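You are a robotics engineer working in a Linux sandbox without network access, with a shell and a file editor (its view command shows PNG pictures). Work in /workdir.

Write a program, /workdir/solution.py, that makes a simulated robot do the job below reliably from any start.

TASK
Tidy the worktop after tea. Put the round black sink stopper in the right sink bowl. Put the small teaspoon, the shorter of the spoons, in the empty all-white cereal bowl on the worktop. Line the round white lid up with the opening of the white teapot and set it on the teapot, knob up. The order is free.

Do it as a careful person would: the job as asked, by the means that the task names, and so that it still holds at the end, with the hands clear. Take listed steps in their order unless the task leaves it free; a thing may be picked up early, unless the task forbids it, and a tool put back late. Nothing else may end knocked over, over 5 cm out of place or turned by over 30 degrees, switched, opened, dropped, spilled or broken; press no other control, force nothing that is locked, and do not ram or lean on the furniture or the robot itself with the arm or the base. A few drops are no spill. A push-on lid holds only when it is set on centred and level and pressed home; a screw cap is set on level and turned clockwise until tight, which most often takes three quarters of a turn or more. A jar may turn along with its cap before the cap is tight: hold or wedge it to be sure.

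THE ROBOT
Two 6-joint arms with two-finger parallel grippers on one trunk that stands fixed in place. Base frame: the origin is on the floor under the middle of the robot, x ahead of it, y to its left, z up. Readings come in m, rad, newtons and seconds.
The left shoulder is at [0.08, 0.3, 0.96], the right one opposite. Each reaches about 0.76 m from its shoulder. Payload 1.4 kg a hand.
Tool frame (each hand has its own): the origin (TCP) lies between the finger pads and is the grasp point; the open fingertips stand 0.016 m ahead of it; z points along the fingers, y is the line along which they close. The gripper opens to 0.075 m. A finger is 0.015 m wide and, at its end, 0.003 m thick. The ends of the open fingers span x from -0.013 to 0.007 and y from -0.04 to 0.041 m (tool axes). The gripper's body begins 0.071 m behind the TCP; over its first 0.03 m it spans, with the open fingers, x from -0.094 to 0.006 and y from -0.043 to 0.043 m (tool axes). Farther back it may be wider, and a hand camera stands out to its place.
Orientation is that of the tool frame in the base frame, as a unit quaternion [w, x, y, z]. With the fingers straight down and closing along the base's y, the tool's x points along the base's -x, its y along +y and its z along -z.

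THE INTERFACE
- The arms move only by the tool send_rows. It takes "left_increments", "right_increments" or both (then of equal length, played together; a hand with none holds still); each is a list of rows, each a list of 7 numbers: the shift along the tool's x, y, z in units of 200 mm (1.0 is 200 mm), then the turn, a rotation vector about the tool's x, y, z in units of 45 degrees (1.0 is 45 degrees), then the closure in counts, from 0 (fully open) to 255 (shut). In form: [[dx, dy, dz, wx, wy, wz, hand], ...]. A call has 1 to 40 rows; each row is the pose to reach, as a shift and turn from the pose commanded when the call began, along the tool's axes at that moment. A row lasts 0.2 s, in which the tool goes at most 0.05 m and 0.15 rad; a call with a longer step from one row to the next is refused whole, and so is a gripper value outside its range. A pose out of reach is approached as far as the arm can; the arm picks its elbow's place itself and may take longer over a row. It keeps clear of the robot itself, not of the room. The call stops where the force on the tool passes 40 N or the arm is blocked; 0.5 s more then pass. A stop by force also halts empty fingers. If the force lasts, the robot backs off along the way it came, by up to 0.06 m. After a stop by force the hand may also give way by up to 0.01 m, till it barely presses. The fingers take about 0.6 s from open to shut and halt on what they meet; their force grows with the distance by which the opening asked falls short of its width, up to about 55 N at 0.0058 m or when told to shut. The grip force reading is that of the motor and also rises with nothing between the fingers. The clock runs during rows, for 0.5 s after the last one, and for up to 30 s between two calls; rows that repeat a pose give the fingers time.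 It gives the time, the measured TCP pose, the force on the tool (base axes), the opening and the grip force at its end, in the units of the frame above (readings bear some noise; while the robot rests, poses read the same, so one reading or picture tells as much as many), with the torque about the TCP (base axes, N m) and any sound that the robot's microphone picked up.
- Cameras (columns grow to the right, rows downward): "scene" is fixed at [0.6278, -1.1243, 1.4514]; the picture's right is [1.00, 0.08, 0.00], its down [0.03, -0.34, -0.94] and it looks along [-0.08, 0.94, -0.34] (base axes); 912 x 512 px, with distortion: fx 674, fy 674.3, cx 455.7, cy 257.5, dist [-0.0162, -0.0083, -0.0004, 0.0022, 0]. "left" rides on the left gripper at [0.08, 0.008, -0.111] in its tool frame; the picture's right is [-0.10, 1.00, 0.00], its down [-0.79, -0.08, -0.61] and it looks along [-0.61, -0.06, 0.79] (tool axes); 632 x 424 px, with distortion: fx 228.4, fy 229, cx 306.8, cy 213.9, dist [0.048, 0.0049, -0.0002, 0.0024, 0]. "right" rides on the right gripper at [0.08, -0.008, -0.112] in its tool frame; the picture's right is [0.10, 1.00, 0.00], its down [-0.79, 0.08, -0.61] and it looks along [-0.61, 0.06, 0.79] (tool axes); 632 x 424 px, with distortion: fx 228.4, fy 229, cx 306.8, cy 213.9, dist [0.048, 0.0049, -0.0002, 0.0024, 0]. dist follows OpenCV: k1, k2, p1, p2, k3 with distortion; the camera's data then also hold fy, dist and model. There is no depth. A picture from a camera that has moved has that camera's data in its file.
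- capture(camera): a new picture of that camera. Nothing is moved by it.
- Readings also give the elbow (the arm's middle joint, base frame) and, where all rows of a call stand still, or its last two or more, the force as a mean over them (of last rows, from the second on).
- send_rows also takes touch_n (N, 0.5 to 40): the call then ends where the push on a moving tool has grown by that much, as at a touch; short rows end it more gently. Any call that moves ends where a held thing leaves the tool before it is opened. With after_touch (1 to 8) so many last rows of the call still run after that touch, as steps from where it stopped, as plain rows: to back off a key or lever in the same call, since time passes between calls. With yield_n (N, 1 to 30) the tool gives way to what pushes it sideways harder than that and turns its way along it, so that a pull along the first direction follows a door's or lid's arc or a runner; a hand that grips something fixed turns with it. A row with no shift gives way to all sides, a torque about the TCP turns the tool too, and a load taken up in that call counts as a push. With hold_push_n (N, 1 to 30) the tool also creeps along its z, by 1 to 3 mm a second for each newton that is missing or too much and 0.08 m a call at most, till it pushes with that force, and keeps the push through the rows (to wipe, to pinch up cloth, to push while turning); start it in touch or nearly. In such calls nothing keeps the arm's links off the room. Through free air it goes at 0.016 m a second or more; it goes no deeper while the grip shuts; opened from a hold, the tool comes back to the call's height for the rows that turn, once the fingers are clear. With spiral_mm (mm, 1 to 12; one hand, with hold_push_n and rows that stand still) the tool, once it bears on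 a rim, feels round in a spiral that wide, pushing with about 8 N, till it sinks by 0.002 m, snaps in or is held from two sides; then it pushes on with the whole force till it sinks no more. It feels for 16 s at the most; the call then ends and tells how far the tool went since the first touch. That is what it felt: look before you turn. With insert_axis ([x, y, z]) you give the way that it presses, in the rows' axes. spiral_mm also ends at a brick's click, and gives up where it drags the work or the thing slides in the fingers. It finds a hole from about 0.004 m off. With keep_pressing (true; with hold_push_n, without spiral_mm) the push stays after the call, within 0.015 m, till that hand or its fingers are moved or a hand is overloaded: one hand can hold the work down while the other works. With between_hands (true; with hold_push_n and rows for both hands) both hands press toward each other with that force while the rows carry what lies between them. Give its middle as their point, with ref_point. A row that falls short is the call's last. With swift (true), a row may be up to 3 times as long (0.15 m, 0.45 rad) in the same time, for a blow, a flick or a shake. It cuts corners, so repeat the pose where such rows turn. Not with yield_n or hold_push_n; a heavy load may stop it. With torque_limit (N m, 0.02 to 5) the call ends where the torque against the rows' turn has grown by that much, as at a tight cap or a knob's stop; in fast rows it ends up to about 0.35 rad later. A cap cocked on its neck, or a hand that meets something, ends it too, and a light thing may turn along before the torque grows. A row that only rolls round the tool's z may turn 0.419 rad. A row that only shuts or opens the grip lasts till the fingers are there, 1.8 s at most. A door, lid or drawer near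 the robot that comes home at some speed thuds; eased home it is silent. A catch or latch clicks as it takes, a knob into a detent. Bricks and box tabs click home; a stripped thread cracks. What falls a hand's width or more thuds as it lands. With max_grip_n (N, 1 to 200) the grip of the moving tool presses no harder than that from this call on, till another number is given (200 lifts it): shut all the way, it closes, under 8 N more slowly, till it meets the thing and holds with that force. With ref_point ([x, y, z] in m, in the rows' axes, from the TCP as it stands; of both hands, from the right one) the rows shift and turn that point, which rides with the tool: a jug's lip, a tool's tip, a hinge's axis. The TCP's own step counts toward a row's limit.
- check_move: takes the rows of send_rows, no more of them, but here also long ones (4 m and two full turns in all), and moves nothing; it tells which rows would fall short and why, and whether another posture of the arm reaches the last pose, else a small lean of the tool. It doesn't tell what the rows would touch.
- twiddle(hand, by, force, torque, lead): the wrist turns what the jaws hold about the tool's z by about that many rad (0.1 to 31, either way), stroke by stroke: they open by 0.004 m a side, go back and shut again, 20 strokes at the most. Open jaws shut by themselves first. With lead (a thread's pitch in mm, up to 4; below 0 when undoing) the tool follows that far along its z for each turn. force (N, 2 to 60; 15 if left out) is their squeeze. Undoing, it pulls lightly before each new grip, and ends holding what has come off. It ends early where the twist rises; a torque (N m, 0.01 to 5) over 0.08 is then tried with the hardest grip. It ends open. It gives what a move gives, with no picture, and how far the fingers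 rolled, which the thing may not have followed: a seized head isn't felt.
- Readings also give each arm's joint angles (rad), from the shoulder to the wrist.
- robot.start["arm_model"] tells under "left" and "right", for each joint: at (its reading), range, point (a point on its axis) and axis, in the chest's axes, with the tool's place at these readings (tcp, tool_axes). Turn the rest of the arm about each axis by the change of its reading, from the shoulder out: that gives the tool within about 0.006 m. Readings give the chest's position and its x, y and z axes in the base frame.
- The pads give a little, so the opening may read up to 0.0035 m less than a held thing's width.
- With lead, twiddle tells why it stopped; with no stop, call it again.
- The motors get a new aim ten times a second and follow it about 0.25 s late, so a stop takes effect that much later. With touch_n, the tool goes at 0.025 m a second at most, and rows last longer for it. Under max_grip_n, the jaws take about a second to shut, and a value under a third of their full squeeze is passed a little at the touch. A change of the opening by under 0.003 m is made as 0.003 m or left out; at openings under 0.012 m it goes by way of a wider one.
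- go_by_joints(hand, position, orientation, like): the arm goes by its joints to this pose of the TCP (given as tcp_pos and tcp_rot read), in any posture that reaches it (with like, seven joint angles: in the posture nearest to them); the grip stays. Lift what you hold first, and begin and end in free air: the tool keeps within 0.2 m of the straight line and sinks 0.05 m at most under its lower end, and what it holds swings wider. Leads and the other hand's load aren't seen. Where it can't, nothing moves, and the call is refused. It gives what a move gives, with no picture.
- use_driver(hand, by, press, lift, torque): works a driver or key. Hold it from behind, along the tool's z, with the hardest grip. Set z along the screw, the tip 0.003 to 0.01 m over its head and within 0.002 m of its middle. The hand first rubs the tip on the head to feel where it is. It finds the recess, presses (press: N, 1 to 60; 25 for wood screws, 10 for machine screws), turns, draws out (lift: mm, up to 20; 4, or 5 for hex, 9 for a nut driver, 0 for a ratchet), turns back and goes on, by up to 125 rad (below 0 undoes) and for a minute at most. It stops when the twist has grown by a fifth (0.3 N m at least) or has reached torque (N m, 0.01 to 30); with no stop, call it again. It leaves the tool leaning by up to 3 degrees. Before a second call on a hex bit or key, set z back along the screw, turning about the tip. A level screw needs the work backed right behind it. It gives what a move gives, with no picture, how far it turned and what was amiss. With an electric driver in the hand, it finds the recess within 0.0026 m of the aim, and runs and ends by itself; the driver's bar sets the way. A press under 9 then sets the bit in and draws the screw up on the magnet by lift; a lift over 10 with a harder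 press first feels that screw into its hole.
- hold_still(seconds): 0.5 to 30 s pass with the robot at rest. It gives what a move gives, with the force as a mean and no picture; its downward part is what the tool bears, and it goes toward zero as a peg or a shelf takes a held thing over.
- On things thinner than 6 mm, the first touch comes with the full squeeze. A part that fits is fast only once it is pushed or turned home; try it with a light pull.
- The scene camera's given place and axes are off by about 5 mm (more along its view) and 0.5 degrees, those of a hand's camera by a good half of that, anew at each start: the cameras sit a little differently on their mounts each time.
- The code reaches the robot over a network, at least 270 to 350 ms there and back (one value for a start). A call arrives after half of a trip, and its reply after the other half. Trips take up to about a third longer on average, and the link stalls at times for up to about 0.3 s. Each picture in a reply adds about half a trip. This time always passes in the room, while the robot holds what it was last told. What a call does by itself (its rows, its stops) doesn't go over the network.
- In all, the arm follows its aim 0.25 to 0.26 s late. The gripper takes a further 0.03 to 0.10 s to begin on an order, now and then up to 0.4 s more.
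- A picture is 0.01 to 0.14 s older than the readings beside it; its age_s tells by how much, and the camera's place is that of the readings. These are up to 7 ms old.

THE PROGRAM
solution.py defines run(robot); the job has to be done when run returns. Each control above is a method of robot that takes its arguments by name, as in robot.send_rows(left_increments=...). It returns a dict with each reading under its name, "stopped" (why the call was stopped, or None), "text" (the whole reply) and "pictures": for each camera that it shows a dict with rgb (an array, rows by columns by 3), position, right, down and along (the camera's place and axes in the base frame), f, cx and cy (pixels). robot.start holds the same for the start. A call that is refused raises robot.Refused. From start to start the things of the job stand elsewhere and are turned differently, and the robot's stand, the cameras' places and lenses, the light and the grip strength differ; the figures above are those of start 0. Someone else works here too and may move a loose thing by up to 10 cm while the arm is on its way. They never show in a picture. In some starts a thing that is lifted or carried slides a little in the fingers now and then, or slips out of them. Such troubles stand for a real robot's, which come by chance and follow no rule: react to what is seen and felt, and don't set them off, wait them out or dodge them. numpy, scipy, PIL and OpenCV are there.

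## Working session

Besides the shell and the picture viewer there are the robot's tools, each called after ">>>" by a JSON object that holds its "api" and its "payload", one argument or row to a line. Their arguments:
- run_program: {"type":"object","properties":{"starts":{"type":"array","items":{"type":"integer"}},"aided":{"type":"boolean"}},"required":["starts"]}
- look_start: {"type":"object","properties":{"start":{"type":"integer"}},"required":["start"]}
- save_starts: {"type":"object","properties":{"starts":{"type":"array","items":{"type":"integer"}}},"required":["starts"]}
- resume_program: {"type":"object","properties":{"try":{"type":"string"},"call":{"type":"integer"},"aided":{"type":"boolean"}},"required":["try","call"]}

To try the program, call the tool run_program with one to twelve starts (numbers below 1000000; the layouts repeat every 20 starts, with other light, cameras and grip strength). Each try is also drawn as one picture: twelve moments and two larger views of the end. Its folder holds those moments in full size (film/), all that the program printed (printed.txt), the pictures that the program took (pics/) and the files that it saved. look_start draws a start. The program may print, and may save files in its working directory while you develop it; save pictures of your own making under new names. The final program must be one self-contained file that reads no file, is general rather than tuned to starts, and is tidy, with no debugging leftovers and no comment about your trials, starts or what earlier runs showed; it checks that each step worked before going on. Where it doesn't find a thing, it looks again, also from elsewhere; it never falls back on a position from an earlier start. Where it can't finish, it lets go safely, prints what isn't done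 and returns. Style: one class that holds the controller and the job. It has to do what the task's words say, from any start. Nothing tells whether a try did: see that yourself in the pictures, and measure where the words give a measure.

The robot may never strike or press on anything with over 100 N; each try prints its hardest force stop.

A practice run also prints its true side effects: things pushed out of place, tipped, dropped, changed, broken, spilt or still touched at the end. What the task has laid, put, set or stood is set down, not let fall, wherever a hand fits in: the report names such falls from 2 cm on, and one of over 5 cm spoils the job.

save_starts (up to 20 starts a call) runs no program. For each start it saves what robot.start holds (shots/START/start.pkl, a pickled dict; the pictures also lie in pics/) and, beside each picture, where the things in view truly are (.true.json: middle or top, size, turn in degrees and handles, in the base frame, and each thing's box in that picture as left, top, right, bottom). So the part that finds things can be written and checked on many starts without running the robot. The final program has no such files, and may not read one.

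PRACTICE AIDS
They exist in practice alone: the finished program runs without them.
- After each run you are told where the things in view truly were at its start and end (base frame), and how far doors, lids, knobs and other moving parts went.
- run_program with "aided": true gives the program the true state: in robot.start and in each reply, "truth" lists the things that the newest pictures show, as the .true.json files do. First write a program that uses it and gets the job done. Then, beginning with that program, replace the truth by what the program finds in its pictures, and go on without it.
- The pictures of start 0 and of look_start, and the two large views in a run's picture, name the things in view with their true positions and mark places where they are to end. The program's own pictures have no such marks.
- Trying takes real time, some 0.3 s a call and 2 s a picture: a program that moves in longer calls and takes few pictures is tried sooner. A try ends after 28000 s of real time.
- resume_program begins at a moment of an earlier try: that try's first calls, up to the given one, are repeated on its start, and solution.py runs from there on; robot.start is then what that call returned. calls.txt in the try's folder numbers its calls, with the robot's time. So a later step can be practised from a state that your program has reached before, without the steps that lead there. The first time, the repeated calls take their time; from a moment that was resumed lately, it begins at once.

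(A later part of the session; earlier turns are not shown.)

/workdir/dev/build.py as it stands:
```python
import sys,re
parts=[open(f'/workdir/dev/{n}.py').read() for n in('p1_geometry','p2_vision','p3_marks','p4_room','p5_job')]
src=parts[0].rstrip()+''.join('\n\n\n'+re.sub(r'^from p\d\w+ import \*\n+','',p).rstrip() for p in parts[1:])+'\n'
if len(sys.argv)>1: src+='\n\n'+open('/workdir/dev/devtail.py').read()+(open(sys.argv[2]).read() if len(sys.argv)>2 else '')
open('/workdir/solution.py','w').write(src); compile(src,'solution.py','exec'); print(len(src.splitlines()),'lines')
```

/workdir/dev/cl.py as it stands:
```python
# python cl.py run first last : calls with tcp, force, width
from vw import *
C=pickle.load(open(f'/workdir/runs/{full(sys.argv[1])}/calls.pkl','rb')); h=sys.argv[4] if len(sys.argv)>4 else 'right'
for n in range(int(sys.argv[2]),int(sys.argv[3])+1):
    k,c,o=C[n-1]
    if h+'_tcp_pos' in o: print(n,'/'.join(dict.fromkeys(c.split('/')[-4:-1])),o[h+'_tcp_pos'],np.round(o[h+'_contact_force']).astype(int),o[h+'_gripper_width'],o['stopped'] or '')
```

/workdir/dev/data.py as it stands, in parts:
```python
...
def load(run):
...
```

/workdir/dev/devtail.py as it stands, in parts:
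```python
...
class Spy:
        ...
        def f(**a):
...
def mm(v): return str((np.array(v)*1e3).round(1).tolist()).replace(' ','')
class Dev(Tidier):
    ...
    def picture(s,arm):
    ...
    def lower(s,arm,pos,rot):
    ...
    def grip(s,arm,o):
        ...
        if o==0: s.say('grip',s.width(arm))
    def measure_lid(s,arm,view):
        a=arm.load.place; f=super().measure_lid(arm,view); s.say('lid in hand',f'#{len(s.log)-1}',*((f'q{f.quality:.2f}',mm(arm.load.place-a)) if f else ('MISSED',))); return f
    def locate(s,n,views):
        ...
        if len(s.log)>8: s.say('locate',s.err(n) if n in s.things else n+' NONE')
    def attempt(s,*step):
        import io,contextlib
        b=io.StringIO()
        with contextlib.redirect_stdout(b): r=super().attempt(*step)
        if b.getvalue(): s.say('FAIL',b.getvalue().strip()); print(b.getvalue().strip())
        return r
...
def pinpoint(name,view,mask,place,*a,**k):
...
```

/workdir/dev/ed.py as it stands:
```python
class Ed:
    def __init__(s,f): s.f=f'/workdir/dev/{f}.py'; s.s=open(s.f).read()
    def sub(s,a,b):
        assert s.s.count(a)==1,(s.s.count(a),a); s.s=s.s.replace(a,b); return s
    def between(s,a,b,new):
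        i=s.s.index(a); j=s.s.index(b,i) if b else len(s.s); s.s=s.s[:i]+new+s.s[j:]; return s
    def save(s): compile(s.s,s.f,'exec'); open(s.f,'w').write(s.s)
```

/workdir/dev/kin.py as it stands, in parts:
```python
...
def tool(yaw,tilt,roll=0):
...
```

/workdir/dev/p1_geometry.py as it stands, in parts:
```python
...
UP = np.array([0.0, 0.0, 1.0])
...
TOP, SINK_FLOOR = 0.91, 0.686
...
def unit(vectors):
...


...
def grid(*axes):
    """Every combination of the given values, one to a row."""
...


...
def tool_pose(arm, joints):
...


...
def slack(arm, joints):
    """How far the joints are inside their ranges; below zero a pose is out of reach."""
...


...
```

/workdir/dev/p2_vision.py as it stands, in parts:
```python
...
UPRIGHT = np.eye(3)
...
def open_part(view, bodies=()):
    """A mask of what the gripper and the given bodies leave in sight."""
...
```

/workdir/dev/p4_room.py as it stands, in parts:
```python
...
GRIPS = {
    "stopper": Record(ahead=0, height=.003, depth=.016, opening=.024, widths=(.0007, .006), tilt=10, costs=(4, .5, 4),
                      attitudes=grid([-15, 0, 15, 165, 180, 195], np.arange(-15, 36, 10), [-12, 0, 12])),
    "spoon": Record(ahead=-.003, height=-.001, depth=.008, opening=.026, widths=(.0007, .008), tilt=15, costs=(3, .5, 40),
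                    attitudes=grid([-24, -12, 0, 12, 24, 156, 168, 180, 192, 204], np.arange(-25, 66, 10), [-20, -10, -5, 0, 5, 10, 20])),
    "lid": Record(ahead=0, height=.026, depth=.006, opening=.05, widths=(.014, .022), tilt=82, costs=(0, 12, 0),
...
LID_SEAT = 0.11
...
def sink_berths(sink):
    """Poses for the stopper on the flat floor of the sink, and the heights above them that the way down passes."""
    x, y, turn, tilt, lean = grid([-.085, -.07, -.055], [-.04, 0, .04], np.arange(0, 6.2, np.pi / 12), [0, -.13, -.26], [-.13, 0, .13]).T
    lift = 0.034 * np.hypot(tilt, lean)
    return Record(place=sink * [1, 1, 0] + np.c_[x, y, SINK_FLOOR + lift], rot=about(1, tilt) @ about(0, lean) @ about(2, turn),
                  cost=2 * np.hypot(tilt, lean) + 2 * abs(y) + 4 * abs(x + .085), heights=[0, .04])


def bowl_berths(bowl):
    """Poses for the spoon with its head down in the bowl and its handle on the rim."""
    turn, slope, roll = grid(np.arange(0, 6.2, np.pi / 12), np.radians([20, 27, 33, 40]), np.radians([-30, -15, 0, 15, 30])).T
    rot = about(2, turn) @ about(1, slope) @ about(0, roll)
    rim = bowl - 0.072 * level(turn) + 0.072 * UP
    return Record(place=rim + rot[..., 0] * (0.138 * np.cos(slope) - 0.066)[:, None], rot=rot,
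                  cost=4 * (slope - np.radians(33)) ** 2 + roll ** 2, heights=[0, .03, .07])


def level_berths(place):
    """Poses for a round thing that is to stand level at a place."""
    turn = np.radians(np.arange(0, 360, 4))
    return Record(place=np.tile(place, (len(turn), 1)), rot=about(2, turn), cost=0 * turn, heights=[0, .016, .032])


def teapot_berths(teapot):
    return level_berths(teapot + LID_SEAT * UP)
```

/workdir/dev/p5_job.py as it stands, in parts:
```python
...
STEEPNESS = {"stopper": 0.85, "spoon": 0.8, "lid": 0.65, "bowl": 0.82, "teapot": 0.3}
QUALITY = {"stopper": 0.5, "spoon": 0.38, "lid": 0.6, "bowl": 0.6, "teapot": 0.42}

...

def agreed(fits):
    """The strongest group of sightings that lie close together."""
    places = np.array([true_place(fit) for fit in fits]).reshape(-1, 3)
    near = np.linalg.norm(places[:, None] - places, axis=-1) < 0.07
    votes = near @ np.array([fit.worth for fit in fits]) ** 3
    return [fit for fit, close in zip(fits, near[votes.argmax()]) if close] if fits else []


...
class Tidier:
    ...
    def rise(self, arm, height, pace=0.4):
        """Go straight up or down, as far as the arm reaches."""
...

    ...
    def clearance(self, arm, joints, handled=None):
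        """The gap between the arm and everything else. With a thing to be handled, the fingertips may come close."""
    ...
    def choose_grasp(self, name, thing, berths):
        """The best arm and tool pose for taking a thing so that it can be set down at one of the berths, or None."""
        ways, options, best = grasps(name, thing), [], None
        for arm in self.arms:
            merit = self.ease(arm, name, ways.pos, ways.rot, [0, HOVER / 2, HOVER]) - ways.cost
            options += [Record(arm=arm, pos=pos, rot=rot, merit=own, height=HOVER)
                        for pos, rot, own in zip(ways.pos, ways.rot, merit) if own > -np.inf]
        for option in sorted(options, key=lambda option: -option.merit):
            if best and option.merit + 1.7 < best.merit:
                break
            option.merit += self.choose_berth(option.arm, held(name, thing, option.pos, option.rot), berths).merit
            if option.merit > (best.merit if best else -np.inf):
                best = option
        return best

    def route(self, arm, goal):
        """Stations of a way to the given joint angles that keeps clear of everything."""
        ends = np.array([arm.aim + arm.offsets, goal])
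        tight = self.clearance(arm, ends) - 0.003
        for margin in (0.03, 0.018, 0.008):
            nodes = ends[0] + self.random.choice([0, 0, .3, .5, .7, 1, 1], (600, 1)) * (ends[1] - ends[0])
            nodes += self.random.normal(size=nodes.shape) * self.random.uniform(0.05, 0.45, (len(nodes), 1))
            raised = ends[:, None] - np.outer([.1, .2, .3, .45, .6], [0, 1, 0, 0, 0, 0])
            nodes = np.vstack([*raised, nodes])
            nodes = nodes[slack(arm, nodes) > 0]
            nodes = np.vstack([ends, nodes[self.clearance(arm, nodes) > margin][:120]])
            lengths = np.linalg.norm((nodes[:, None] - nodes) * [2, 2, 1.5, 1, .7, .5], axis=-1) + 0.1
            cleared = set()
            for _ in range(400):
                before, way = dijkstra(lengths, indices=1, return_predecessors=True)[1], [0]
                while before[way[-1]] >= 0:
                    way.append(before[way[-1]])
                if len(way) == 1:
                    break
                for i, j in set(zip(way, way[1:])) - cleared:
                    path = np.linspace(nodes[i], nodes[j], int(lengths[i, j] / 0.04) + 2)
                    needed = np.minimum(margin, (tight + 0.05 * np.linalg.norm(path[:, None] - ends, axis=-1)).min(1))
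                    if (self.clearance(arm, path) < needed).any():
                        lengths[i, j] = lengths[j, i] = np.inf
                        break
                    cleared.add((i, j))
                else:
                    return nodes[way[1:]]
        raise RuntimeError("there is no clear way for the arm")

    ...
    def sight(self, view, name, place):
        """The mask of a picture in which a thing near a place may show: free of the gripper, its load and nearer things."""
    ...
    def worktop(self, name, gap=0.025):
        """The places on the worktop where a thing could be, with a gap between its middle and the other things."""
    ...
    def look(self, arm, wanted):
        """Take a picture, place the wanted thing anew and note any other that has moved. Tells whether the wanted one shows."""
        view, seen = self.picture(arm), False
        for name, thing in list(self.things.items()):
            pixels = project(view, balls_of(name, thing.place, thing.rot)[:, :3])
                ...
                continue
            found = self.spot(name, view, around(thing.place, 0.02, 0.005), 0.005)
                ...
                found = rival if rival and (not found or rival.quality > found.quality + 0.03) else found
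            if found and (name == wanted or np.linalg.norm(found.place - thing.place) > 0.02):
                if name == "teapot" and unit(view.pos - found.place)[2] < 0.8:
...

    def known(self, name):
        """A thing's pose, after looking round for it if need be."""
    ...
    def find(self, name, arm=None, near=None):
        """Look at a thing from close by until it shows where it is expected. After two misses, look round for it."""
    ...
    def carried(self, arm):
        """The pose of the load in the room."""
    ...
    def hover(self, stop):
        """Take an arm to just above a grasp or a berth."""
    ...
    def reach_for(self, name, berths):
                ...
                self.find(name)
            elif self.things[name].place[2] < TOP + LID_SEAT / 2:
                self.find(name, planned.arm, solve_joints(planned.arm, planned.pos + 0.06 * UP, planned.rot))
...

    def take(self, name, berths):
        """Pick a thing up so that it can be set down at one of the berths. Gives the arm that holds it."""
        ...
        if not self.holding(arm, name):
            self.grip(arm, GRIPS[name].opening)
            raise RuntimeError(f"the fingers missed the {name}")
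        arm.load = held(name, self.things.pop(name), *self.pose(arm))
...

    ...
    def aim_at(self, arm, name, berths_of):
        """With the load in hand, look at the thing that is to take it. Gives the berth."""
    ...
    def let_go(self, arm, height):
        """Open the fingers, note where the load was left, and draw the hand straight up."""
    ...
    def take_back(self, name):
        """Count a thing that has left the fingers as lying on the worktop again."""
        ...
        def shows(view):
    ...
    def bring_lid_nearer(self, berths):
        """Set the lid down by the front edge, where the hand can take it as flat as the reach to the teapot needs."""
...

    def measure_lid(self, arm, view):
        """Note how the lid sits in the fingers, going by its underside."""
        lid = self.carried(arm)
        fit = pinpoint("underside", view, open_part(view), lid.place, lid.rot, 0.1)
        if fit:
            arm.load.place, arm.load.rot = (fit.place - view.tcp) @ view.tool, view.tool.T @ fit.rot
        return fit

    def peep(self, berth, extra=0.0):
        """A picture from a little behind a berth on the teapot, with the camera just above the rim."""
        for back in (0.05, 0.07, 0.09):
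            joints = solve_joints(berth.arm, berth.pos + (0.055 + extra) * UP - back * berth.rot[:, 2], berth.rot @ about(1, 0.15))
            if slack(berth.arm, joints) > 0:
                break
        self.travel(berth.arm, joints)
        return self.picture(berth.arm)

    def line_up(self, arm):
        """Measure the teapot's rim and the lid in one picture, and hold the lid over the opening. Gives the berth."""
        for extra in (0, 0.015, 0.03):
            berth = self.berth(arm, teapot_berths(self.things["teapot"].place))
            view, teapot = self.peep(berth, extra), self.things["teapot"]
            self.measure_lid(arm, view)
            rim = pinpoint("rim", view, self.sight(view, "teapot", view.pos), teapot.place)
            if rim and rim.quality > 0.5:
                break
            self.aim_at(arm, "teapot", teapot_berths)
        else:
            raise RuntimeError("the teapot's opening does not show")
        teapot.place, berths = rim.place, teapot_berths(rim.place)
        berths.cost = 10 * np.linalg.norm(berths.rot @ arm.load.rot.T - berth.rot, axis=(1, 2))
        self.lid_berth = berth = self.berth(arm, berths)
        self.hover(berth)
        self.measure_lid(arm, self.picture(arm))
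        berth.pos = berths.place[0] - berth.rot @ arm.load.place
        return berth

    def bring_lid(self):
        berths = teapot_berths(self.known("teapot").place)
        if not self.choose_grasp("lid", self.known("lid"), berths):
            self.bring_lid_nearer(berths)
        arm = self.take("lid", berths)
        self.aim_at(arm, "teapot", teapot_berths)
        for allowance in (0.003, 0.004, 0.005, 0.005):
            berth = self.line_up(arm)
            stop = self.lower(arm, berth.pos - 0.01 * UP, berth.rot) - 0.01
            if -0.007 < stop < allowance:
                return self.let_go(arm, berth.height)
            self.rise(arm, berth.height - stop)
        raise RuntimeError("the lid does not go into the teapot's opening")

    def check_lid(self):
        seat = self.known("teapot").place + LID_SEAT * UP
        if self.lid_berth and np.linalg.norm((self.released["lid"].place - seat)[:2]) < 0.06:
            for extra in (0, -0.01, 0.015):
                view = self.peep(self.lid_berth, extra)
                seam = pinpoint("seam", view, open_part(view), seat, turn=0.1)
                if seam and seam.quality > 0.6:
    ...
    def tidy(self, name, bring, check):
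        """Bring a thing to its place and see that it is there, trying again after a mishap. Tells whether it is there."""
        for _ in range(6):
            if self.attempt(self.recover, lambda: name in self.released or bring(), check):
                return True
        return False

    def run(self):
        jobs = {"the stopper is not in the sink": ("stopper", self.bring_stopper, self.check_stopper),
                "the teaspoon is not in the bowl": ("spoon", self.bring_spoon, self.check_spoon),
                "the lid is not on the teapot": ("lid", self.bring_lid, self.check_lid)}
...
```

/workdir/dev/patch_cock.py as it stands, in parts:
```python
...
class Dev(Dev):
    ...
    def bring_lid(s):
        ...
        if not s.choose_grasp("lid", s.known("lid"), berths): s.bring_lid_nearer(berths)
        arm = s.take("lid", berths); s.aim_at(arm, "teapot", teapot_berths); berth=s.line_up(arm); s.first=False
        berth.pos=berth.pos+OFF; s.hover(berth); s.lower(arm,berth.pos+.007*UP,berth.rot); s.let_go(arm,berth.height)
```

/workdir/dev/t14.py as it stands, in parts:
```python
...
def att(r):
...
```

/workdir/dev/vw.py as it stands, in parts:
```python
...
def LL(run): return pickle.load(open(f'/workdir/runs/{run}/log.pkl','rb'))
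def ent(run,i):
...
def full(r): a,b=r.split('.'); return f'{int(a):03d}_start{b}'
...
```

View /workdir/dev/m.png

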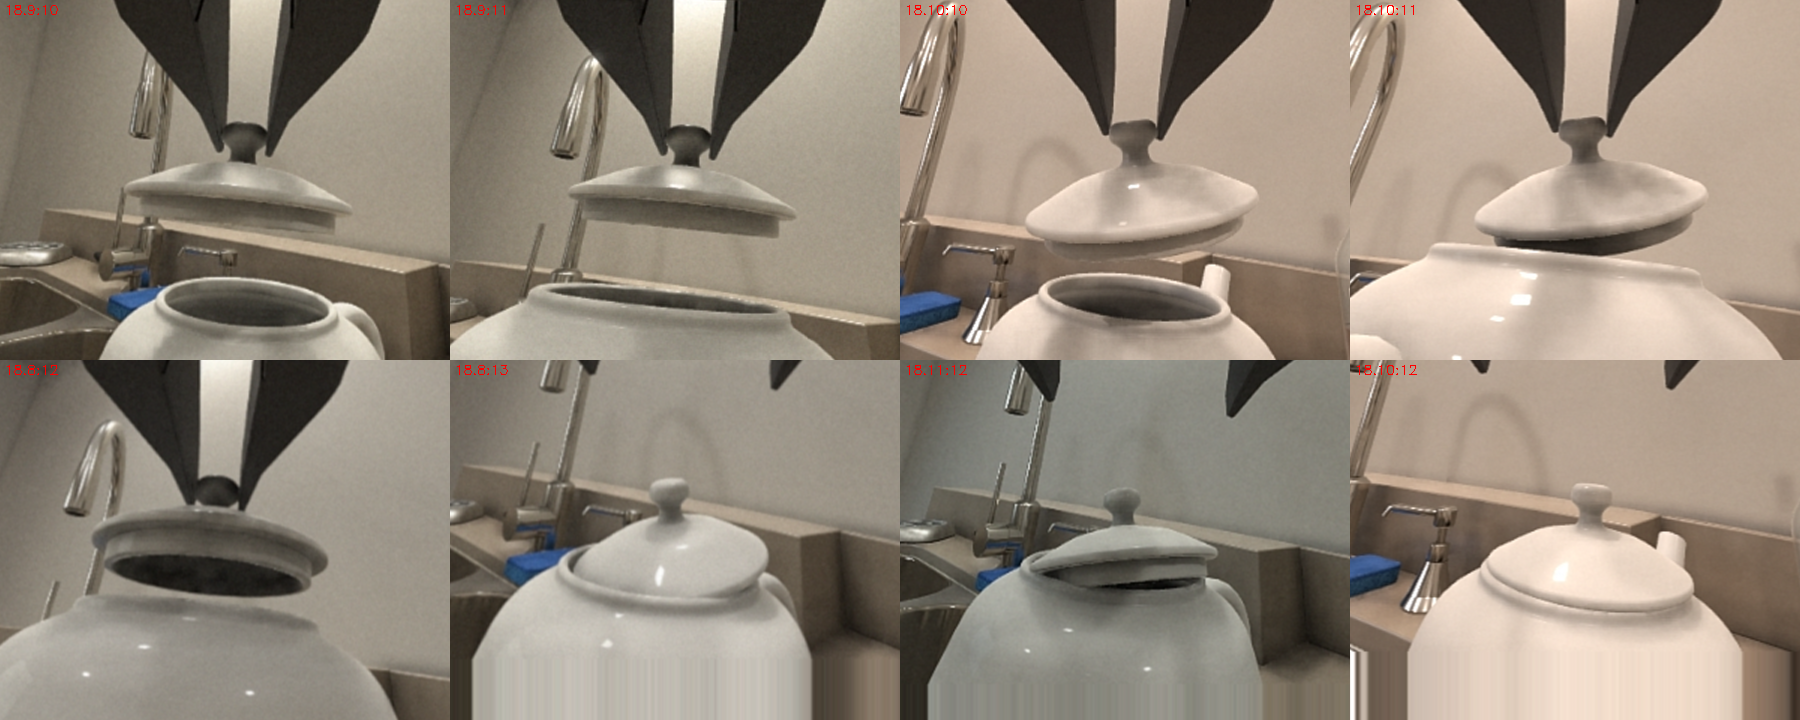

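```bash
cd /workdir/dev; python - <<'E'
from vw import *
from t14 import att
for r in('18.8','18.9','18.10','18.11','17.4','16.19','16.6','16.13','16.17','17.2','17.5','17.7'):
    for i,e in enumerate(LL(full(r))):
        if e['load'] and e['load'].name=='lid':
            e,v,T=ent(full(r),i)
            if 'lid' in T:
                t=T['lid']; k=np.array(t['handles'][0]); ax=unit(k-t['centre'])@v.tool
                print(r,i,att(v.tool),'tilt',t['tilt'],'pitch %.0f roll %.0f'%(np.degrees(np.arctan2(ax[2],-ax[0])),np.degrees(np.arcsin(ax[1]))),'knob',((k-v.tcp)@v.tool*1e3).round(),e['state'][e['cam']+'_gripper_width'],e['state'][e['cam']+'_grasp_force'])
E
python cl.py 18.10 42 51; python cl.py 18.9 38 46
```

```text
18.8 10 h13 t56 l52 tilt 61 pitch -9 roll 2 knob [-3. -5.  8.] 0.0183 55.8
18.8 11 h40 t75 l1 tilt 8 pitch -7 roll -1 knob [ 1. -2.  7.] 0.0183 56.2
18.8 12 h40 t80 l1 tilt 2 pitch -8 roll 3 knob [ 5. -5.  6.] 0.0183 56.1
18.9 9 h19 t42 l25 tilt 42 pitch -15 roll 0 knob [5. 3. 4.] 0.0183 55.0
18.9 10 h40 t68 l1 tilt 5 pitch -17 roll -3 knob [6. 6. 6.] 0.0183 55.0
18.9 11 h40 t77 l-0 tilt 6 pitch -18 roll -1 knob [5. 4. 4.] 0.0183 55.0
18.10 9 h11 t54 l30 tilt 20 pitch -28 roll 13 knob [ 7.  3. 16.] 0.0194 50.2
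18.10 10 h26 t72 l1 tilt 16 pitch -29 roll 14 knob [ 8.  6. 18.] 0.0192 49.8
18.10 11 h26 t80 l-0 tilt 23 pitch -31 roll 10 knob [ 8.  5. 18.] 0.0192 49.3
18.11 9 h32 t47 l21 tilt 42 pitch -9 roll 1 knob [-8. -1. 11.] 0.0189 50.4
18.11 10 h42 t73 l1 tilt 9 pitch -7 roll 1 knob [-5. -1. 13.] 0.0189 50.0
18.11 11 h42 t80 l-0 tilt 2 pitch -7 roll -3 knob [-3. -4. 12.] 0.0189 50.6
17.4 21 h8 t54 l33 tilt 46 pitch -9 roll -0 knob [-4.  1. 11.] 0.0183 56.1
17.4 22 h24 t71 l0 tilt 12 pitch -8 roll -1 knob [-2.  1. 14.] 0.0183 56.2
17.4 23 h24 t80 l-1 tilt 3 pitch -6 roll -2 knob [-1.  1. 14.] 0.0183 55.5
16.19 18 h12 t61 l44 tilt 52 pitch -6 roll 2 knob [ 2. -0.  8.] 0.0185 57.2
16.19 19 h30 t72 l1 tilt 10 pitch -6 roll -2 knob [1. 4. 8.] 0.0185 56.8
16.19 20 h30 t80 l-0 tilt 3 pitch -7 roll -2 knob [2. 4. 8.] 0.0185 56.6
16.6 16 h44 t72 l-30 tilt 35 pitch 1 roll 0 knob [-9. 12.  8.] 0.0184 59.4
16.6 17 h24 t80 l-0 tilt 11 pitch -1 roll 0 knob [ 2. 12.  2.] 0.0184 59.3
16.6 18 h24 t89 l-1 tilt 2 pitch 3 roll 1 knob [ 1. 13.  4.] 0.0184 58.7
16.13 34 h-28 t57 l-36 tilt 46 pitch -6 roll 2 knob [ 6. -1.  4.] 0.0184 50.2
16.13 35 h-30 t72 l-0 tilt 11 pitch -7 roll 2 knob [  4. -10.   2.] 0.0184 49.9
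16.13 36 h-30 t80 l0 tilt 2 pitch -8 roll -3 knob [  4. -10.   2.] 0.0184 50.2
16.17 19 h8 t53 l41 tilt 53 pitch -8 roll 1 knob [-1. -1.  7.] 0.0188 55.1
16.17 20 h28 t71 l1 tilt 12 pitch -7 roll -1 knob [1. 1. 8.] 0.0188 54.9
16.17 21 h28 t80 l-0 tilt 2 pitch -5 roll 1 knob [ 0. -2.  8.] 0.0188 55.1
16.17 22 h28 t71 l0 tilt 12 pitch -8 roll -2 knob [1. 1. 8.] 0.0188 55.3
16.17 23 h28 t80 l-0 tilt 2 pitch -7 roll -2 knob [ 1. -1.  8.] 0.0188 55.1
17.2 17 h24 t60 l46 tilt 55 pitch -8 roll -2 knob [-3. -2.  5.] 0.0184 59.2
17.2 18 h38 t71 l1 tilt 11 pitch -10 roll -1 knob [-1. -1.  5.] 0.0184 59.3
17.2 19 h38 t80 l-0 tilt 2 pitch -10 roll -0 knob [ 0. -4.  4.] 0.0184 59.1
17.5 17 h-13 t58 l-33 tilt 43 pitch -8 roll 2 knob [-2. -1. 10.] 0.0186 58.2
17.5 18 h-28 t71 l-1 tilt 11 pitch -10 roll -0 knob [-0. -4. 11.] 0.0186 58.2
17.5 19 h-28 t80 l0 tilt 2 pitch -7 roll 2 knob [-0. -5. 11.] 0.0186 58.1
17.7 17 h19 t56 l43 tilt 53 pitch -8 roll 2 knob [-6.  0. 10.] 0.0186 57.0
17.7 18 h36 t72 l1 tilt 11 pitch -10 roll -0 knob [-4.  0. 10.] 0.0186 57.1
17.7 19 h36 t81 l-0 tilt 3 pitch -7 roll -2 knob [-2. -3. 11.] 0.0186 56.9
42 lower/nudge [0.4302, -0.0011, 0.9604] [0 0 2] 0.05 
43 take/grip [0.4301, -0.0011, 0.9602] [1 0 2] 0.0186 
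44 take/rise/follow [0.4276, -0.0029, 0.9898] [ 0 -1 -4] 0.0186 
45 find/travel/follow [0.4371, 0.0145, 1.0236] [ 0  0 -4] 0.0186 
46 find/travel/follow [0.5457, 0.0472, 1.0623] [-10  -5  -3] 0.0186 
47 find/travel/follow [0.5923, 0.0203, 1.0782] [-8 -3 -4] 0.0194 
49 peep/travel/follow [0.5985, 0.0193, 1.1038] [-4 -1 -3] 0.0192 
50 peep/travel/follow [0.6783, -0.0798, 1.1195] [3 2 2] 0.0192 
38 lower/nudge [0.3652, -0.1616, 0.9442] [-1  0  3] 0.0499 
39 take/grip [0.3656, -0.1616, 0.9436] [0 0 1] 0.0186 
40 take/rise/follow [0.3637, -0.1629, 0.9802] [ 1  0 -4] 0.0186 
41 find/travel/follow [0.4939, 0.0021, 0.9931] [-5 -3 -4] 0.0183 
42 find/travel/follow [0.5161, 0.0208, 1.0447] [-6 -3 -3] 0.0183 
44 peep/travel/follow [0.5397, 0.0229, 1.1299] [0 1 0] 0.0183 
45 peep/travel/follow [0.606, -0.1011, 1.1043] [11  3  4] 0.0183 
```

```bash
cd /workdir/dev
python - <<'E'
from ed import Ed
e=Ed('p4_room')
e.sub('''def teapot_berths(teapot):
    return level_berths(teapot + LID_SEAT * UP)''','''def teapot_berths(teapot):
    """Poses for the lid in the teapot's opening. The hand has to lie nearly flat for its camera to see under the lid."""
    return level_berths(teapot + LID_SEAT * UP, least_tilt=np.radians(76))''')
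e.sub("def level_berths(place):","def level_berths(place, least_tilt=0.0):").sub("cost=0 * turn, heights=[0, .016, .032])","cost=0 * turn, heights=[0, .016, .032], least_tilt=least_tilt)")
e.sub("heights=[0, .04])","heights=[0, .04], least_tilt=0.0)").sub("heights=[0, .03, .07])","heights=[0, .03, .07], least_tilt=0.0)")
e.save()
e=Ed('p5_job')
e.sub('"bowl": 0.6, "teapot": 0.42}','"bowl": 0.6, "teapot": 0.5}')
e.sub("for pos, rot, own in zip(ways.pos, ways.rot, merit) if own > -np.inf]","for pos, rot, own in zip(ways.pos, ways.rot, merit) if own > -np.inf and -rot[2, 2] <= np.cos(berths.least_tilt)]")
e.between('''        """Stations of a way''','''            lengths =''','''        """Stations of a way to the given joint angles that keeps clear of everything and, if it can, a load upright."""
        ends = np.array([arm.aim + arm.offsets, goal])
        tight = self.clearance(arm, ends) - 0.003
        for margin, sway in ((0.03, 0.1), (0.018, 0.3), (0.018, 3), (0.008, 3)):
            nodes = ends[0] + self.random.choice([0, 0, .3, .5, .7, 1, 1], (3000, 1)) * (ends[1] - ends[0])
            nodes += self.random.normal(size=nodes.shape) * self.random.uniform(0.05, 0.45, (len(nodes), 1))
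            raised = ends[:, None] + grid([0], [-.1, -.2, -.3, -.45, -.6], [0], [0, .15, .3, .5], [0], [0])
            nodes = np.vstack([ends, *raised, nodes])
            tilt = np.arccos(tool_pose(arm, nodes)[1][:, 2] @ arm.load.rot[:, 2] * 0.9999) if arm.load else np.zeros(len(nodes))
            nodes = nodes[(slack(arm, nodes) > 0) & (tilt < tilt[:2].max() + sway)][:600]
            nodes = np.vstack([ends, nodes[self.clearance(arm, nodes) > margin][:140]])
''')
e.sub("if found and (name == wanted or np.linalg.norm(found.place - thing.place) > 0.02):","if found and (name == wanted or (np.linalg.norm(found.place - thing.place) > 0.02 and found.quality > QUALITY[name] + 0.15)):")
e.sub('''            self.grip(arm, GRIPS[name].opening)
            raise RuntimeError(f"the fingers missed the {name}")''','''            self.released[name] = self.things.pop(name)
            self.grip(arm, GRIPS[name].opening)
            raise RuntimeError(f"the fingers missed the {name}")''')
e.sub('''            elif self.things[name].place[2] < TOP + LID_SEAT / 2:''','''            elif not perched(self.things[name]):''')
e.sub('''def agreed(fits):''','''def perched(thing):
    """Whether a thing lies on the teapot rather than on the worktop."""
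    return thing.place[2] > TOP + LID_SEAT / 2


def agreed(fits):''')
e.between('    def measure_lid','    def peep','''    def measure_lid(self, arm, view):
        """Note how the lid sits in the fingers, going by its underside. Tells whether that shows."""
        lid = self.carried(arm)
        fit = pinpoint("underside", view, open_part(view), lid.place, lid.rot, 0.1)
        if fit and fit.quality > 0.5:
            arm.load.place, arm.load.rot = (fit.place - view.tcp) @ view.tool, view.tool.T @ fit.rot
            return True
        return False

    def see_opening(self, view):
        """The teapot's open rim in a picture, or None."""
        rim = pinpoint("rim", view, self.sight(view, "teapot", view.pos), self.things["teapot"].place)
        return rim if rim and rim.quality > 0.5 else None

''')
e.between('    def line_up','    def attempt','''    def line_up(self, arm):
        """Measure the teapot's rim and the lid in one picture, and hold the lid over the opening. Gives the berth."""
        for extra in (0, 0.015, 0.03):
            berth = self.berth(arm, teapot_berths(self.things["teapot"].place))
            view = self.peep(berth, extra)
            self.measure_lid(arm, view)
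            if rim := self.see_opening(view):
                break
            self.aim_at(arm, "teapot", teapot_berths)
        else:
            raise RuntimeError("the teapot's opening does not show")
        self.things["teapot"].place, berths = rim.place, teapot_berths(rim.place)
        berths.cost = 10 * np.linalg.norm(berths.rot @ arm.load.rot.T - berth.rot, axis=(1, 2))
        self.lid_berth = berth = self.berth(arm, berths)
        self.hover(berth)
        if not self.measure_lid(arm, self.picture(arm)):
            raise RuntimeError("the lid has turned in the fingers")
        berth.pos = berths.place[0] - berth.rot @ arm.load.place
        return berth

    def bring_lid(self):
        berths = teapot_berths(self.known("teapot").place)
        if not perched(self.known("lid")) and not self.choose_grasp("lid", self.things["lid"], berths):
            self.find("lid")
        if perched(self.things["lid"]) or not self.choose_grasp("lid", self.things["lid"], berths):
            self.bring_lid_nearer(berths)
        arm = self.take("lid", berths)
        for allowance in (0.003, 0.004, 0.005, 0.005):
            berth = self.line_up(arm)
            stop = self.lower(arm, berth.pos - 0.01 * UP, berth.rot) - 0.01
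            if -0.007 < stop < allowance:
                return self.let_go(arm, berth.height)
            self.rise(arm, berth.height - stop)
        raise RuntimeError("the lid does not go into the teapot's opening")

    def check_lid(self):
        seat = self.known("teapot").place + LID_SEAT * UP
        if self.lid_berth and np.linalg.norm((self.released["lid"].place - seat)[:2]) < 0.06:
            for extra in (0, 0.015):
                view = self.peep(self.lid_berth, extra)
                seam = pinpoint("seam", view, open_part(view), seat, turn=0.1)
                if seam and seam.quality > 0.6 and abs(seam.place[2] - seat[2]) < 0.0035 and seam.rot[2, 2] > np.cos(0.06):
                    return
            if not self.see_opening(view):
                del self.released["lid"]
                self.things["lid"] = Record(place=seat + 0.002 * UP + 0.006 * self.lid_berth.rot[:, 2] * [1, 1, 0], rot=UPRIGHT)
                raise RuntimeError("the lid sits askew on the teapot")
        self.take_back("lid")
        raise RuntimeError("the lid is not on the teapot yet")

''')
e.between('''        for _ in range(6):
            if self.attempt(self.recover, lambda''','    def run','''        for _ in range(6):
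            if name not in self.released:
                self.attempt(self.recover, bring)
            if self.attempt(self.recover) and name in self.released and self.attempt(check):
                return True
        return False

''')
e.save()
s=open('devtail.py').read()
s=s.replace("""*((f'q{f.quality:.2f}',mm(arm.load.place-a)) if f else ('MISSED',)))""","""*((mm(arm.load.place-a),f'pitch{np.degrees(np.arctan2(arm.load.rot[2,2],-arm.load.rot[0,2])):.0f} roll{np.degrees(arm.load.rot[1,2]):.0f}') if f else ('MISSED',)))""")
open('devtail.py','w').write(s)
s=open('patch_cock.py').read().replace('s.aim_at(arm, "teapot", teapot_berths); ','')
open('patch_cock.py','w').write(s)
E
export OMP_NUM_THREADS=1 OPENBLAS_NUM_THREADS=1; python t14.py | cut -d'|' -f3 | paste - - ; python build.py dev patch_cock.py
```

```text
 lid r 3.4 [h44 t82 l0 > h26 t82 l0] 0s	 lid r 3.4 [h6 t82 l0 > h30 t82 l0] 0s
 lid r 3.4 [h47 t78 l0 > h26 t78 l0] 0s	 lid r 3.4 [h27 t82 l0 > h24 t82 l0] 0s
 lid r 3.4 [h32 t82 l0 > h26 t82 l0] 0s	 lid r 3.4 [h51 t82 l0 > h28 t82 l0] 0s
 lid r 2.4 [h3 t90 l0 > h24 t90 l0] 0s	 lid l 3.4 [h-46 t82 l0 > h-28 t82 l0] 0s
 lid r 3.4 [h29 t82 l0 > h28 t82 l0] 0s	 lid r 3.4 [h-21 t78 l0 > h30 t78 l0] 0s
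 lid r 3.4 [h29 t82 l0 > h22 t82 l0] 0s	 lid r 3.4 [h34 t82 l0 > h28 t82 l0] 0s
 lid l 3.4 [h15 t82 l0 > h-30 t82 l0] 0s	 lid r 3.4 [h47 t82 l0 > h28 t82 l0] 0s
 lid r 3.4 [h38 t82 l0 > h34 t82 l0] 0s	 lid r 3.4 [h23 t82 l0 > h26 t82 l0] 0s
 lid r 2.5 [h2 t78 l0 > h32 t78 l0] 0s	 lid r 3.4 [h54 t82 l0 > h26 t82 l0] 0s
 lid r 3.4 [h47 t82 l0 > h26 t82 l0] 0s	 lid l 3.4 [h-29 t82 l0 > h-28 t82 l0] 0s
1361 lines
```

>>> {"api": "run_program", "payload": {
  "starts": [8,11,13,14],
  "aided": true
}}

```text
start 8: the program ran to its end; ended at 272 s after 124 calls; force stops 0; side effects: none; picture: runs/019_start8/film.png
truly, at the start (base frame, m): sink stopper middle [0.431, 0.184, 0.918], turned 134.0 degrees; teaspoon middle [0.515, -0.164, 0.917], turned -92.0 degrees; cereal bowl middle [0.66, -0.201, 0.944], turned 94.0 degrees; teapot lid middle [0.457, -0.025, 0.93], turned 9.0 degrees; teapot middle [0.696, -0.01, 0.969], turned 0.0 degrees; dishwasher program dial middle [0.39, -0.221, 0.777], turned to 0.0 degrees (shut 0.0, open 240.0); dishwasher power button middle [0.399, -0.163, 0.771], slid to -0.0 (shut 0.0, open 0.002); dishwasher start button middle [0.399, -0.499, 0.771], slid to -0.0 (shut 0.0, open 0.002); dirty mug middle [0.53, -0.518, 0.957], turned -90.0 degrees; right sink cupboard door middle [0.411, 0.219, 0.495], turned to 0.0 degrees (shut 0.0, open 100.0); dirty mug middle [0.51, -0.668, 0.957], turned -90.0 degrees; dirty fork middle [0.672, -0.49, 0.921], turned -86.0 degrees; dishwasher door middle [0.436, -0.261, 0.467], turned to -0.0 degrees (shut 0.0, open 88.0)
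truly, at the end (base frame, m): sink stopper middle [0.431, 0.184, 0.918], turned 134.0 degrees; right sink bowl top [0.675, 0.277, 0.686], turned -90.0 degrees; teaspoon middle [0.515, -0.164, 0.917], turned -92.0 degrees; cereal bowl middle [0.66, -0.201, 0.944], turned 94.0 degrees; teapot lid middle [0.7, -0.01, 1.039], turned 9.0 degrees; teapot middle [0.696, -0.01, 0.969], turned 0.0 degrees; dirty mug middle [0.53, -0.518, 0.957], turned -90.0 degrees; dishwasher start button middle [0.399, -0.499, 0.771], slid to -0.0 (shut 0.0, open 0.002); dishwasher program dial middle [0.39, -0.221, 0.777], turned to 0.0 degrees (shut 0.0, open 240.0); dishwasher power button middle [0.399, -0.163, 0.771], slid to -0.0 (shut 0.0, open 0.002); dirty mug middle [0.51, -0.668, 0.957], turned -90.0 degrees
truly, parts that move: dishwasher program dial turns from 0 (shut) to 240 (open) degrees: 0 at the start, 0 to 0 on the way, 0 at the end; dishwasher power button slides from 0 (shut) to 2 (open) mm: -0 at the start, -0 to -0 on the way, -0 at the end; dishwasher start button slides from 0 (shut) to 2 (open) mm: -0 at the start, -0 to -0 on the way, -0 at the end; right sink cupboard door turns from 0 (shut) to 100 (open) degrees: 0 at the start, 0 to 0 on the way, 0 at the end; dishwasher door turns from 0 (shut) to 88 (open) degrees: -0 at the start, -0 to -0 on the way, -0 at the end; tap spout turns from -50 (shut) to 50 (open) degrees: 50 at the start, 50 to 50 on the way, 50 at the end; disposer button slides from 0 (shut) to 6 (open) mm: -0 at the start, -0 to -0 on the way, -0 at the end; soap pump slides from 0 (shut) to 14 (open) mm: -0 at the start, -0 to -0 on the way, -0 at the end
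Trouble: the lid sits askew on the teapot.
Done.

start 11: the program ran to its end; ended at 275 s after 128 calls; force stops 0; side effects: none; picture: runs/019_start11/film.png
truly, at the start (base frame, m): sink stopper middle [0.418, 0.281, 0.918], turned -171.0 degrees; teaspoon middle [0.468, -0.281, 0.917], turned -159.0 degrees; cereal bowl middle [0.65, -0.262, 0.944], turned 82.0 degrees; teapot lid middle [0.448, -0.039, 0.93], turned -86.0 degrees; teapot middle [0.696, -0.06, 0.969], turned 0.0 degrees; dishwasher program dial middle [0.39, -0.271, 0.777], turned to 0.0 degrees (shut 0.0, open 240.0); dishwasher start button middle [0.399, -0.549, 0.771], slid to -0.0 (shut 0.0, open 0.002); dirty mug middle [0.53, -0.568, 0.957], turned -90.0 degrees; left sink cupboard door middle [0.411, 0.523, 0.495], turned to 0.0 degrees (shut 0.0, open 88.0); dishwasher door middle [0.436, -0.311, 0.467], turned to -0.0 degrees (shut 0.0, open 88.0)
truly, at the end (base frame, m): sink stopper middle [0.418, 0.281, 0.918], turned -171.0 degrees; right sink bowl top [0.675, 0.227, 0.686], turned -90.0 degrees; teaspoon middle [0.468, -0.281, 0.917], turned -159.0 degrees; cereal bowl middle [0.65, -0.262, 0.944], turned 82.0 degrees; teapot lid middle [0.699, -0.062, 1.039], turned -64.0 degrees; teapot middle [0.697, -0.061, 0.969], turned 1.0 degrees; dishwasher program dial middle [0.39, -0.271, 0.777], turned to 0.0 degrees (shut 0.0, open 240.0); dirty mug middle [0.53, -0.568, 0.957], turned -90.0 degrees; dishwasher power button middle [0.399, -0.213, 0.771], slid to -0.0 (shut 0.0, open 0.002); dishwasher start button middle [0.399, -0.549, 0.771], slid to -0.0 (shut 0.0, open 0.002); dirty mug middle [0.51, -0.718, 0.957], turned -90.0 degrees
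truly, parts that move: dishwasher program dial turns from 0 (shut) to 240 (open) degrees: 0 at the start, 0 to 0 on the way, 0 at the end; dishwasher start button slides from 0 (shut) to 2 (open) mm: -0 at the start, -0 to -0 on the way, -0 at the end; left sink cupboard door turns from 0 (shut) to 88 (open) degrees: 0 at the start, 0 to 0 on the way, 0 at the end; dishwasher door turns from 0 (shut) to 88 (open) degrees: -0 at the start, -0 to -0 on the way, -0 at the end; dishwasher power button slides from 0 (shut) to 2 (open) mm: -0 at the start, -0 to -0 on the way, -0 at the end; tap spout turns from -50 (shut) to 50 (open) degrees: 50 at the start, 50 to 50 on the way, 50 at the end; tap lever turns from 0 (shut) to 30 (open) degrees: 0 at the start, 0 to 0 on the way, 0 at the end; disposer button slides from 0 (shut) to 6 (open) mm: -0 at the start, -0 to -0 on the way, -0 at the end
Trouble: the lid sits askew on the teapot.
Done.

start 13: the program ran to its end; ended at 285 s after 127 calls; force stops 0; side effects: none; picture: runs/019_start13/film.png
truly, at the start (base frame, m): sink stopper middle [0.423, 0.233, 0.918], turned -65.0 degrees; teaspoon middle [0.457, -0.192, 0.917], turned 5.0 degrees; cereal bowl middle [0.658, -0.172, 0.944], turned 177.0 degrees; teapot lid middle [0.421, 0.069, 0.93], turned 87.0 degrees; teapot middle [0.696, -0.01, 0.969], turned 0.0 degrees; dishwasher program dial middle [0.39, -0.221, 0.777], turned to 0.0 degrees (shut 0.0, open 240.0); dishwasher power button middle [0.399, -0.163, 0.771], slid to -0.0 (shut 0.0, open 0.002); dishwasher start button middle [0.399, -0.499, 0.771], slid to -0.0 (shut 0.0, open 0.002); dirty mug middle [0.53, -0.518, 0.957], turned -90.0 degrees; right sink cupboard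 door middle [0.411, 0.219, 0.495], turned to 0.0 degrees (shut 0.0, open 100.0); dirty mug middle [0.51, -0.668, 0.957], turned -90.0 degrees; dirty fork middle [0.672, -0.49, 0.921], turned -86.0 degrees; dishwasher door middle [0.436, -0.261, 0.467], turned to -0.0 degrees (shut 0.0, open 88.0)
truly, at the end (base frame, m): sink stopper middle [0.423, 0.233, 0.918], turned -65.0 degrees; right sink bowl top [0.675, 0.277, 0.686], turned -90.0 degrees; teaspoon middle [0.457, -0.192, 0.917], turned 5.0 degrees; cereal bowl middle [0.658, -0.172, 0.944], turned 177.0 degrees; teapot lid middle [0.702, -0.013, 1.039], turned 67.0 degrees; teapot middle [0.697, -0.01, 0.969], turned 0.0 degrees; dirty mug middle [0.53, -0.518, 0.957], turned -90.0 degrees; dishwasher start button middle [0.399, -0.499, 0.771], slid to -0.0 (shut 0.0, open 0.002); dishwasher program dial middle [0.39, -0.221, 0.777], turned to 0.0 degrees (shut 0.0, open 240.0); dishwasher power button middle [0.399, -0.163, 0.771], slid to -0.0 (shut 0.0, open 0.002); dirty mug middle [0.51, -0.668, 0.957], turned -90.0 degrees
truly, parts that move: dishwasher program dial turns from 0 (shut) to 240 (open) degrees: 0 at the start, 0 to 0 on the way, 0 at the end; dishwasher power button slides from 0 (shut) to 2 (open) mm: -0 at the start, -0 to -0 on the way, -0 at the end; dishwasher start button slides from 0 (shut) to 2 (open) mm: -0 at the start, -0 to -0 on the way, -0 at the end; right sink cupboard door turns from 0 (shut) to 100 (open) degrees: 0 at the start, 0 to 0 on the way, 0 at the end; dishwasher door turns from 0 (shut) to 88 (open) degrees: -0 at the start, -0 to -0 on the way, -0 at the end; tap spout turns from -50 (shut) to 50 (open) degrees: 50 at the start, 50 to 50 on the way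, 50 at the end; disposer button slides from 0 (shut) to 6 (open) mm: -0 at the start, -0 to -0 on the way, -0 at the end; soap pump slides from 0 (shut) to 14 (open) mm: -0 at the start, -0 to -0 on the way, -0 at the end
Trouble: the lid sits askew on the teapot.
Done.

start 14: the program ran to its end; ended at 150 s after 62 calls; force stops 0; side effects: none; picture: runs/019_start14/film.png
truly, at the start (base frame, m): sink stopper middle [0.416, 0.218, 0.918], turned 5.0 degrees; teaspoon middle [0.464, -0.22, 0.917], turned -51.0 degrees; cereal bowl middle [0.619, -0.203, 0.944], turned -82.0 degrees; teapot lid middle [0.446, -0.07, 0.93], turned -172.0 degrees; teapot middle [0.676, 0.013, 0.969], turned 165.0 degrees; dishwasher program dial middle [0.39, -0.221, 0.777], turned to 0.0 degrees (shut 0.0, open 240.0); dishwasher power button middle [0.399, -0.163, 0.771], slid to -0.0 (shut 0.0, open 0.002); dishwasher start button middle [0.399, -0.499, 0.771], slid to -0.0 (shut 0.0, open 0.002); dirty mug middle [0.53, -0.518, 0.957], turned -90.0 degrees; right sink cupboard door middle [0.411, 0.219, 0.495], turned to 0.0 degrees (shut 0.0, open 100.0); dirty mug middle [0.51, -0.668, 0.957], turned -90.0 degrees; dirty fork middle [0.672, -0.49, 0.921], turned -86.0 degrees; dishwasher door middle [0.436, -0.261, 0.467], turned to -0.0 degrees (shut 0.0, open 88.0)
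truly, at the end (base frame, m): sink stopper middle [0.416, 0.218, 0.918], turned 5.0 degrees; right sink bowl top [0.675, 0.277, 0.686], turned -90.0 degrees; teaspoon middle [0.464, -0.22, 0.917], turned -51.0 degrees; cereal bowl middle [0.619, -0.203, 0.944], turned -82.0 degrees; teapot lid middle [0.674, 0.016, 1.04], turned -177.0 degrees; teapot middle [0.676, 0.013, 0.969], turned 165.0 degrees; dirty mug middle [0.53, -0.518, 0.957], turned -90.0 degrees; dishwasher start button middle [0.399, -0.499, 0.771], slid to -0.0 (shut 0.0, open 0.002); dishwasher program dial middle [0.39, -0.221, 0.777], turned to 0.0 degrees (shut 0.0, open 240.0); dishwasher power button middle [0.399, -0.163, 0.771], slid to -0.0 (shut 0.0, open 0.002); dirty mug middle [0.51, -0.668, 0.957], turned -90.0 degrees
truly, parts that move: dishwasher program dial turns from 0 (shut) to 240 (open) degrees: 0 at the start, 0 to 0 on the way, 0 at the end; dishwasher power button slides from 0 (shut) to 2 (open) mm: -0 at the start, -0 to -0 on the way, -0 at the end; dishwasher start button slides from 0 (shut) to 2 (open) mm: -0 at the start, -0 to -0 on the way, -0 at the end; right sink cupboard door turns from 0 (shut) to 100 (open) degrees: 0 at the start, 0 to 0 on the way, 0 at the end; dishwasher door turns from 0 (shut) to 88 (open) degrees: -0 at the start, -0 to -0 on the way, -0 at the end; tap spout turns from -50 (shut) to 50 (open) degrees: 50 at the start, 50 to 50 on the way, 50 at the end; disposer button slides from 0 (shut) to 6 (open) mm: -0 at the start, -0 to -0 on the way, -0 at the end; soap pump slides from 0 (shut) to 14 (open) mm: -0 at the start, -0 to -0 on the way, -0 at the end
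Done.
```

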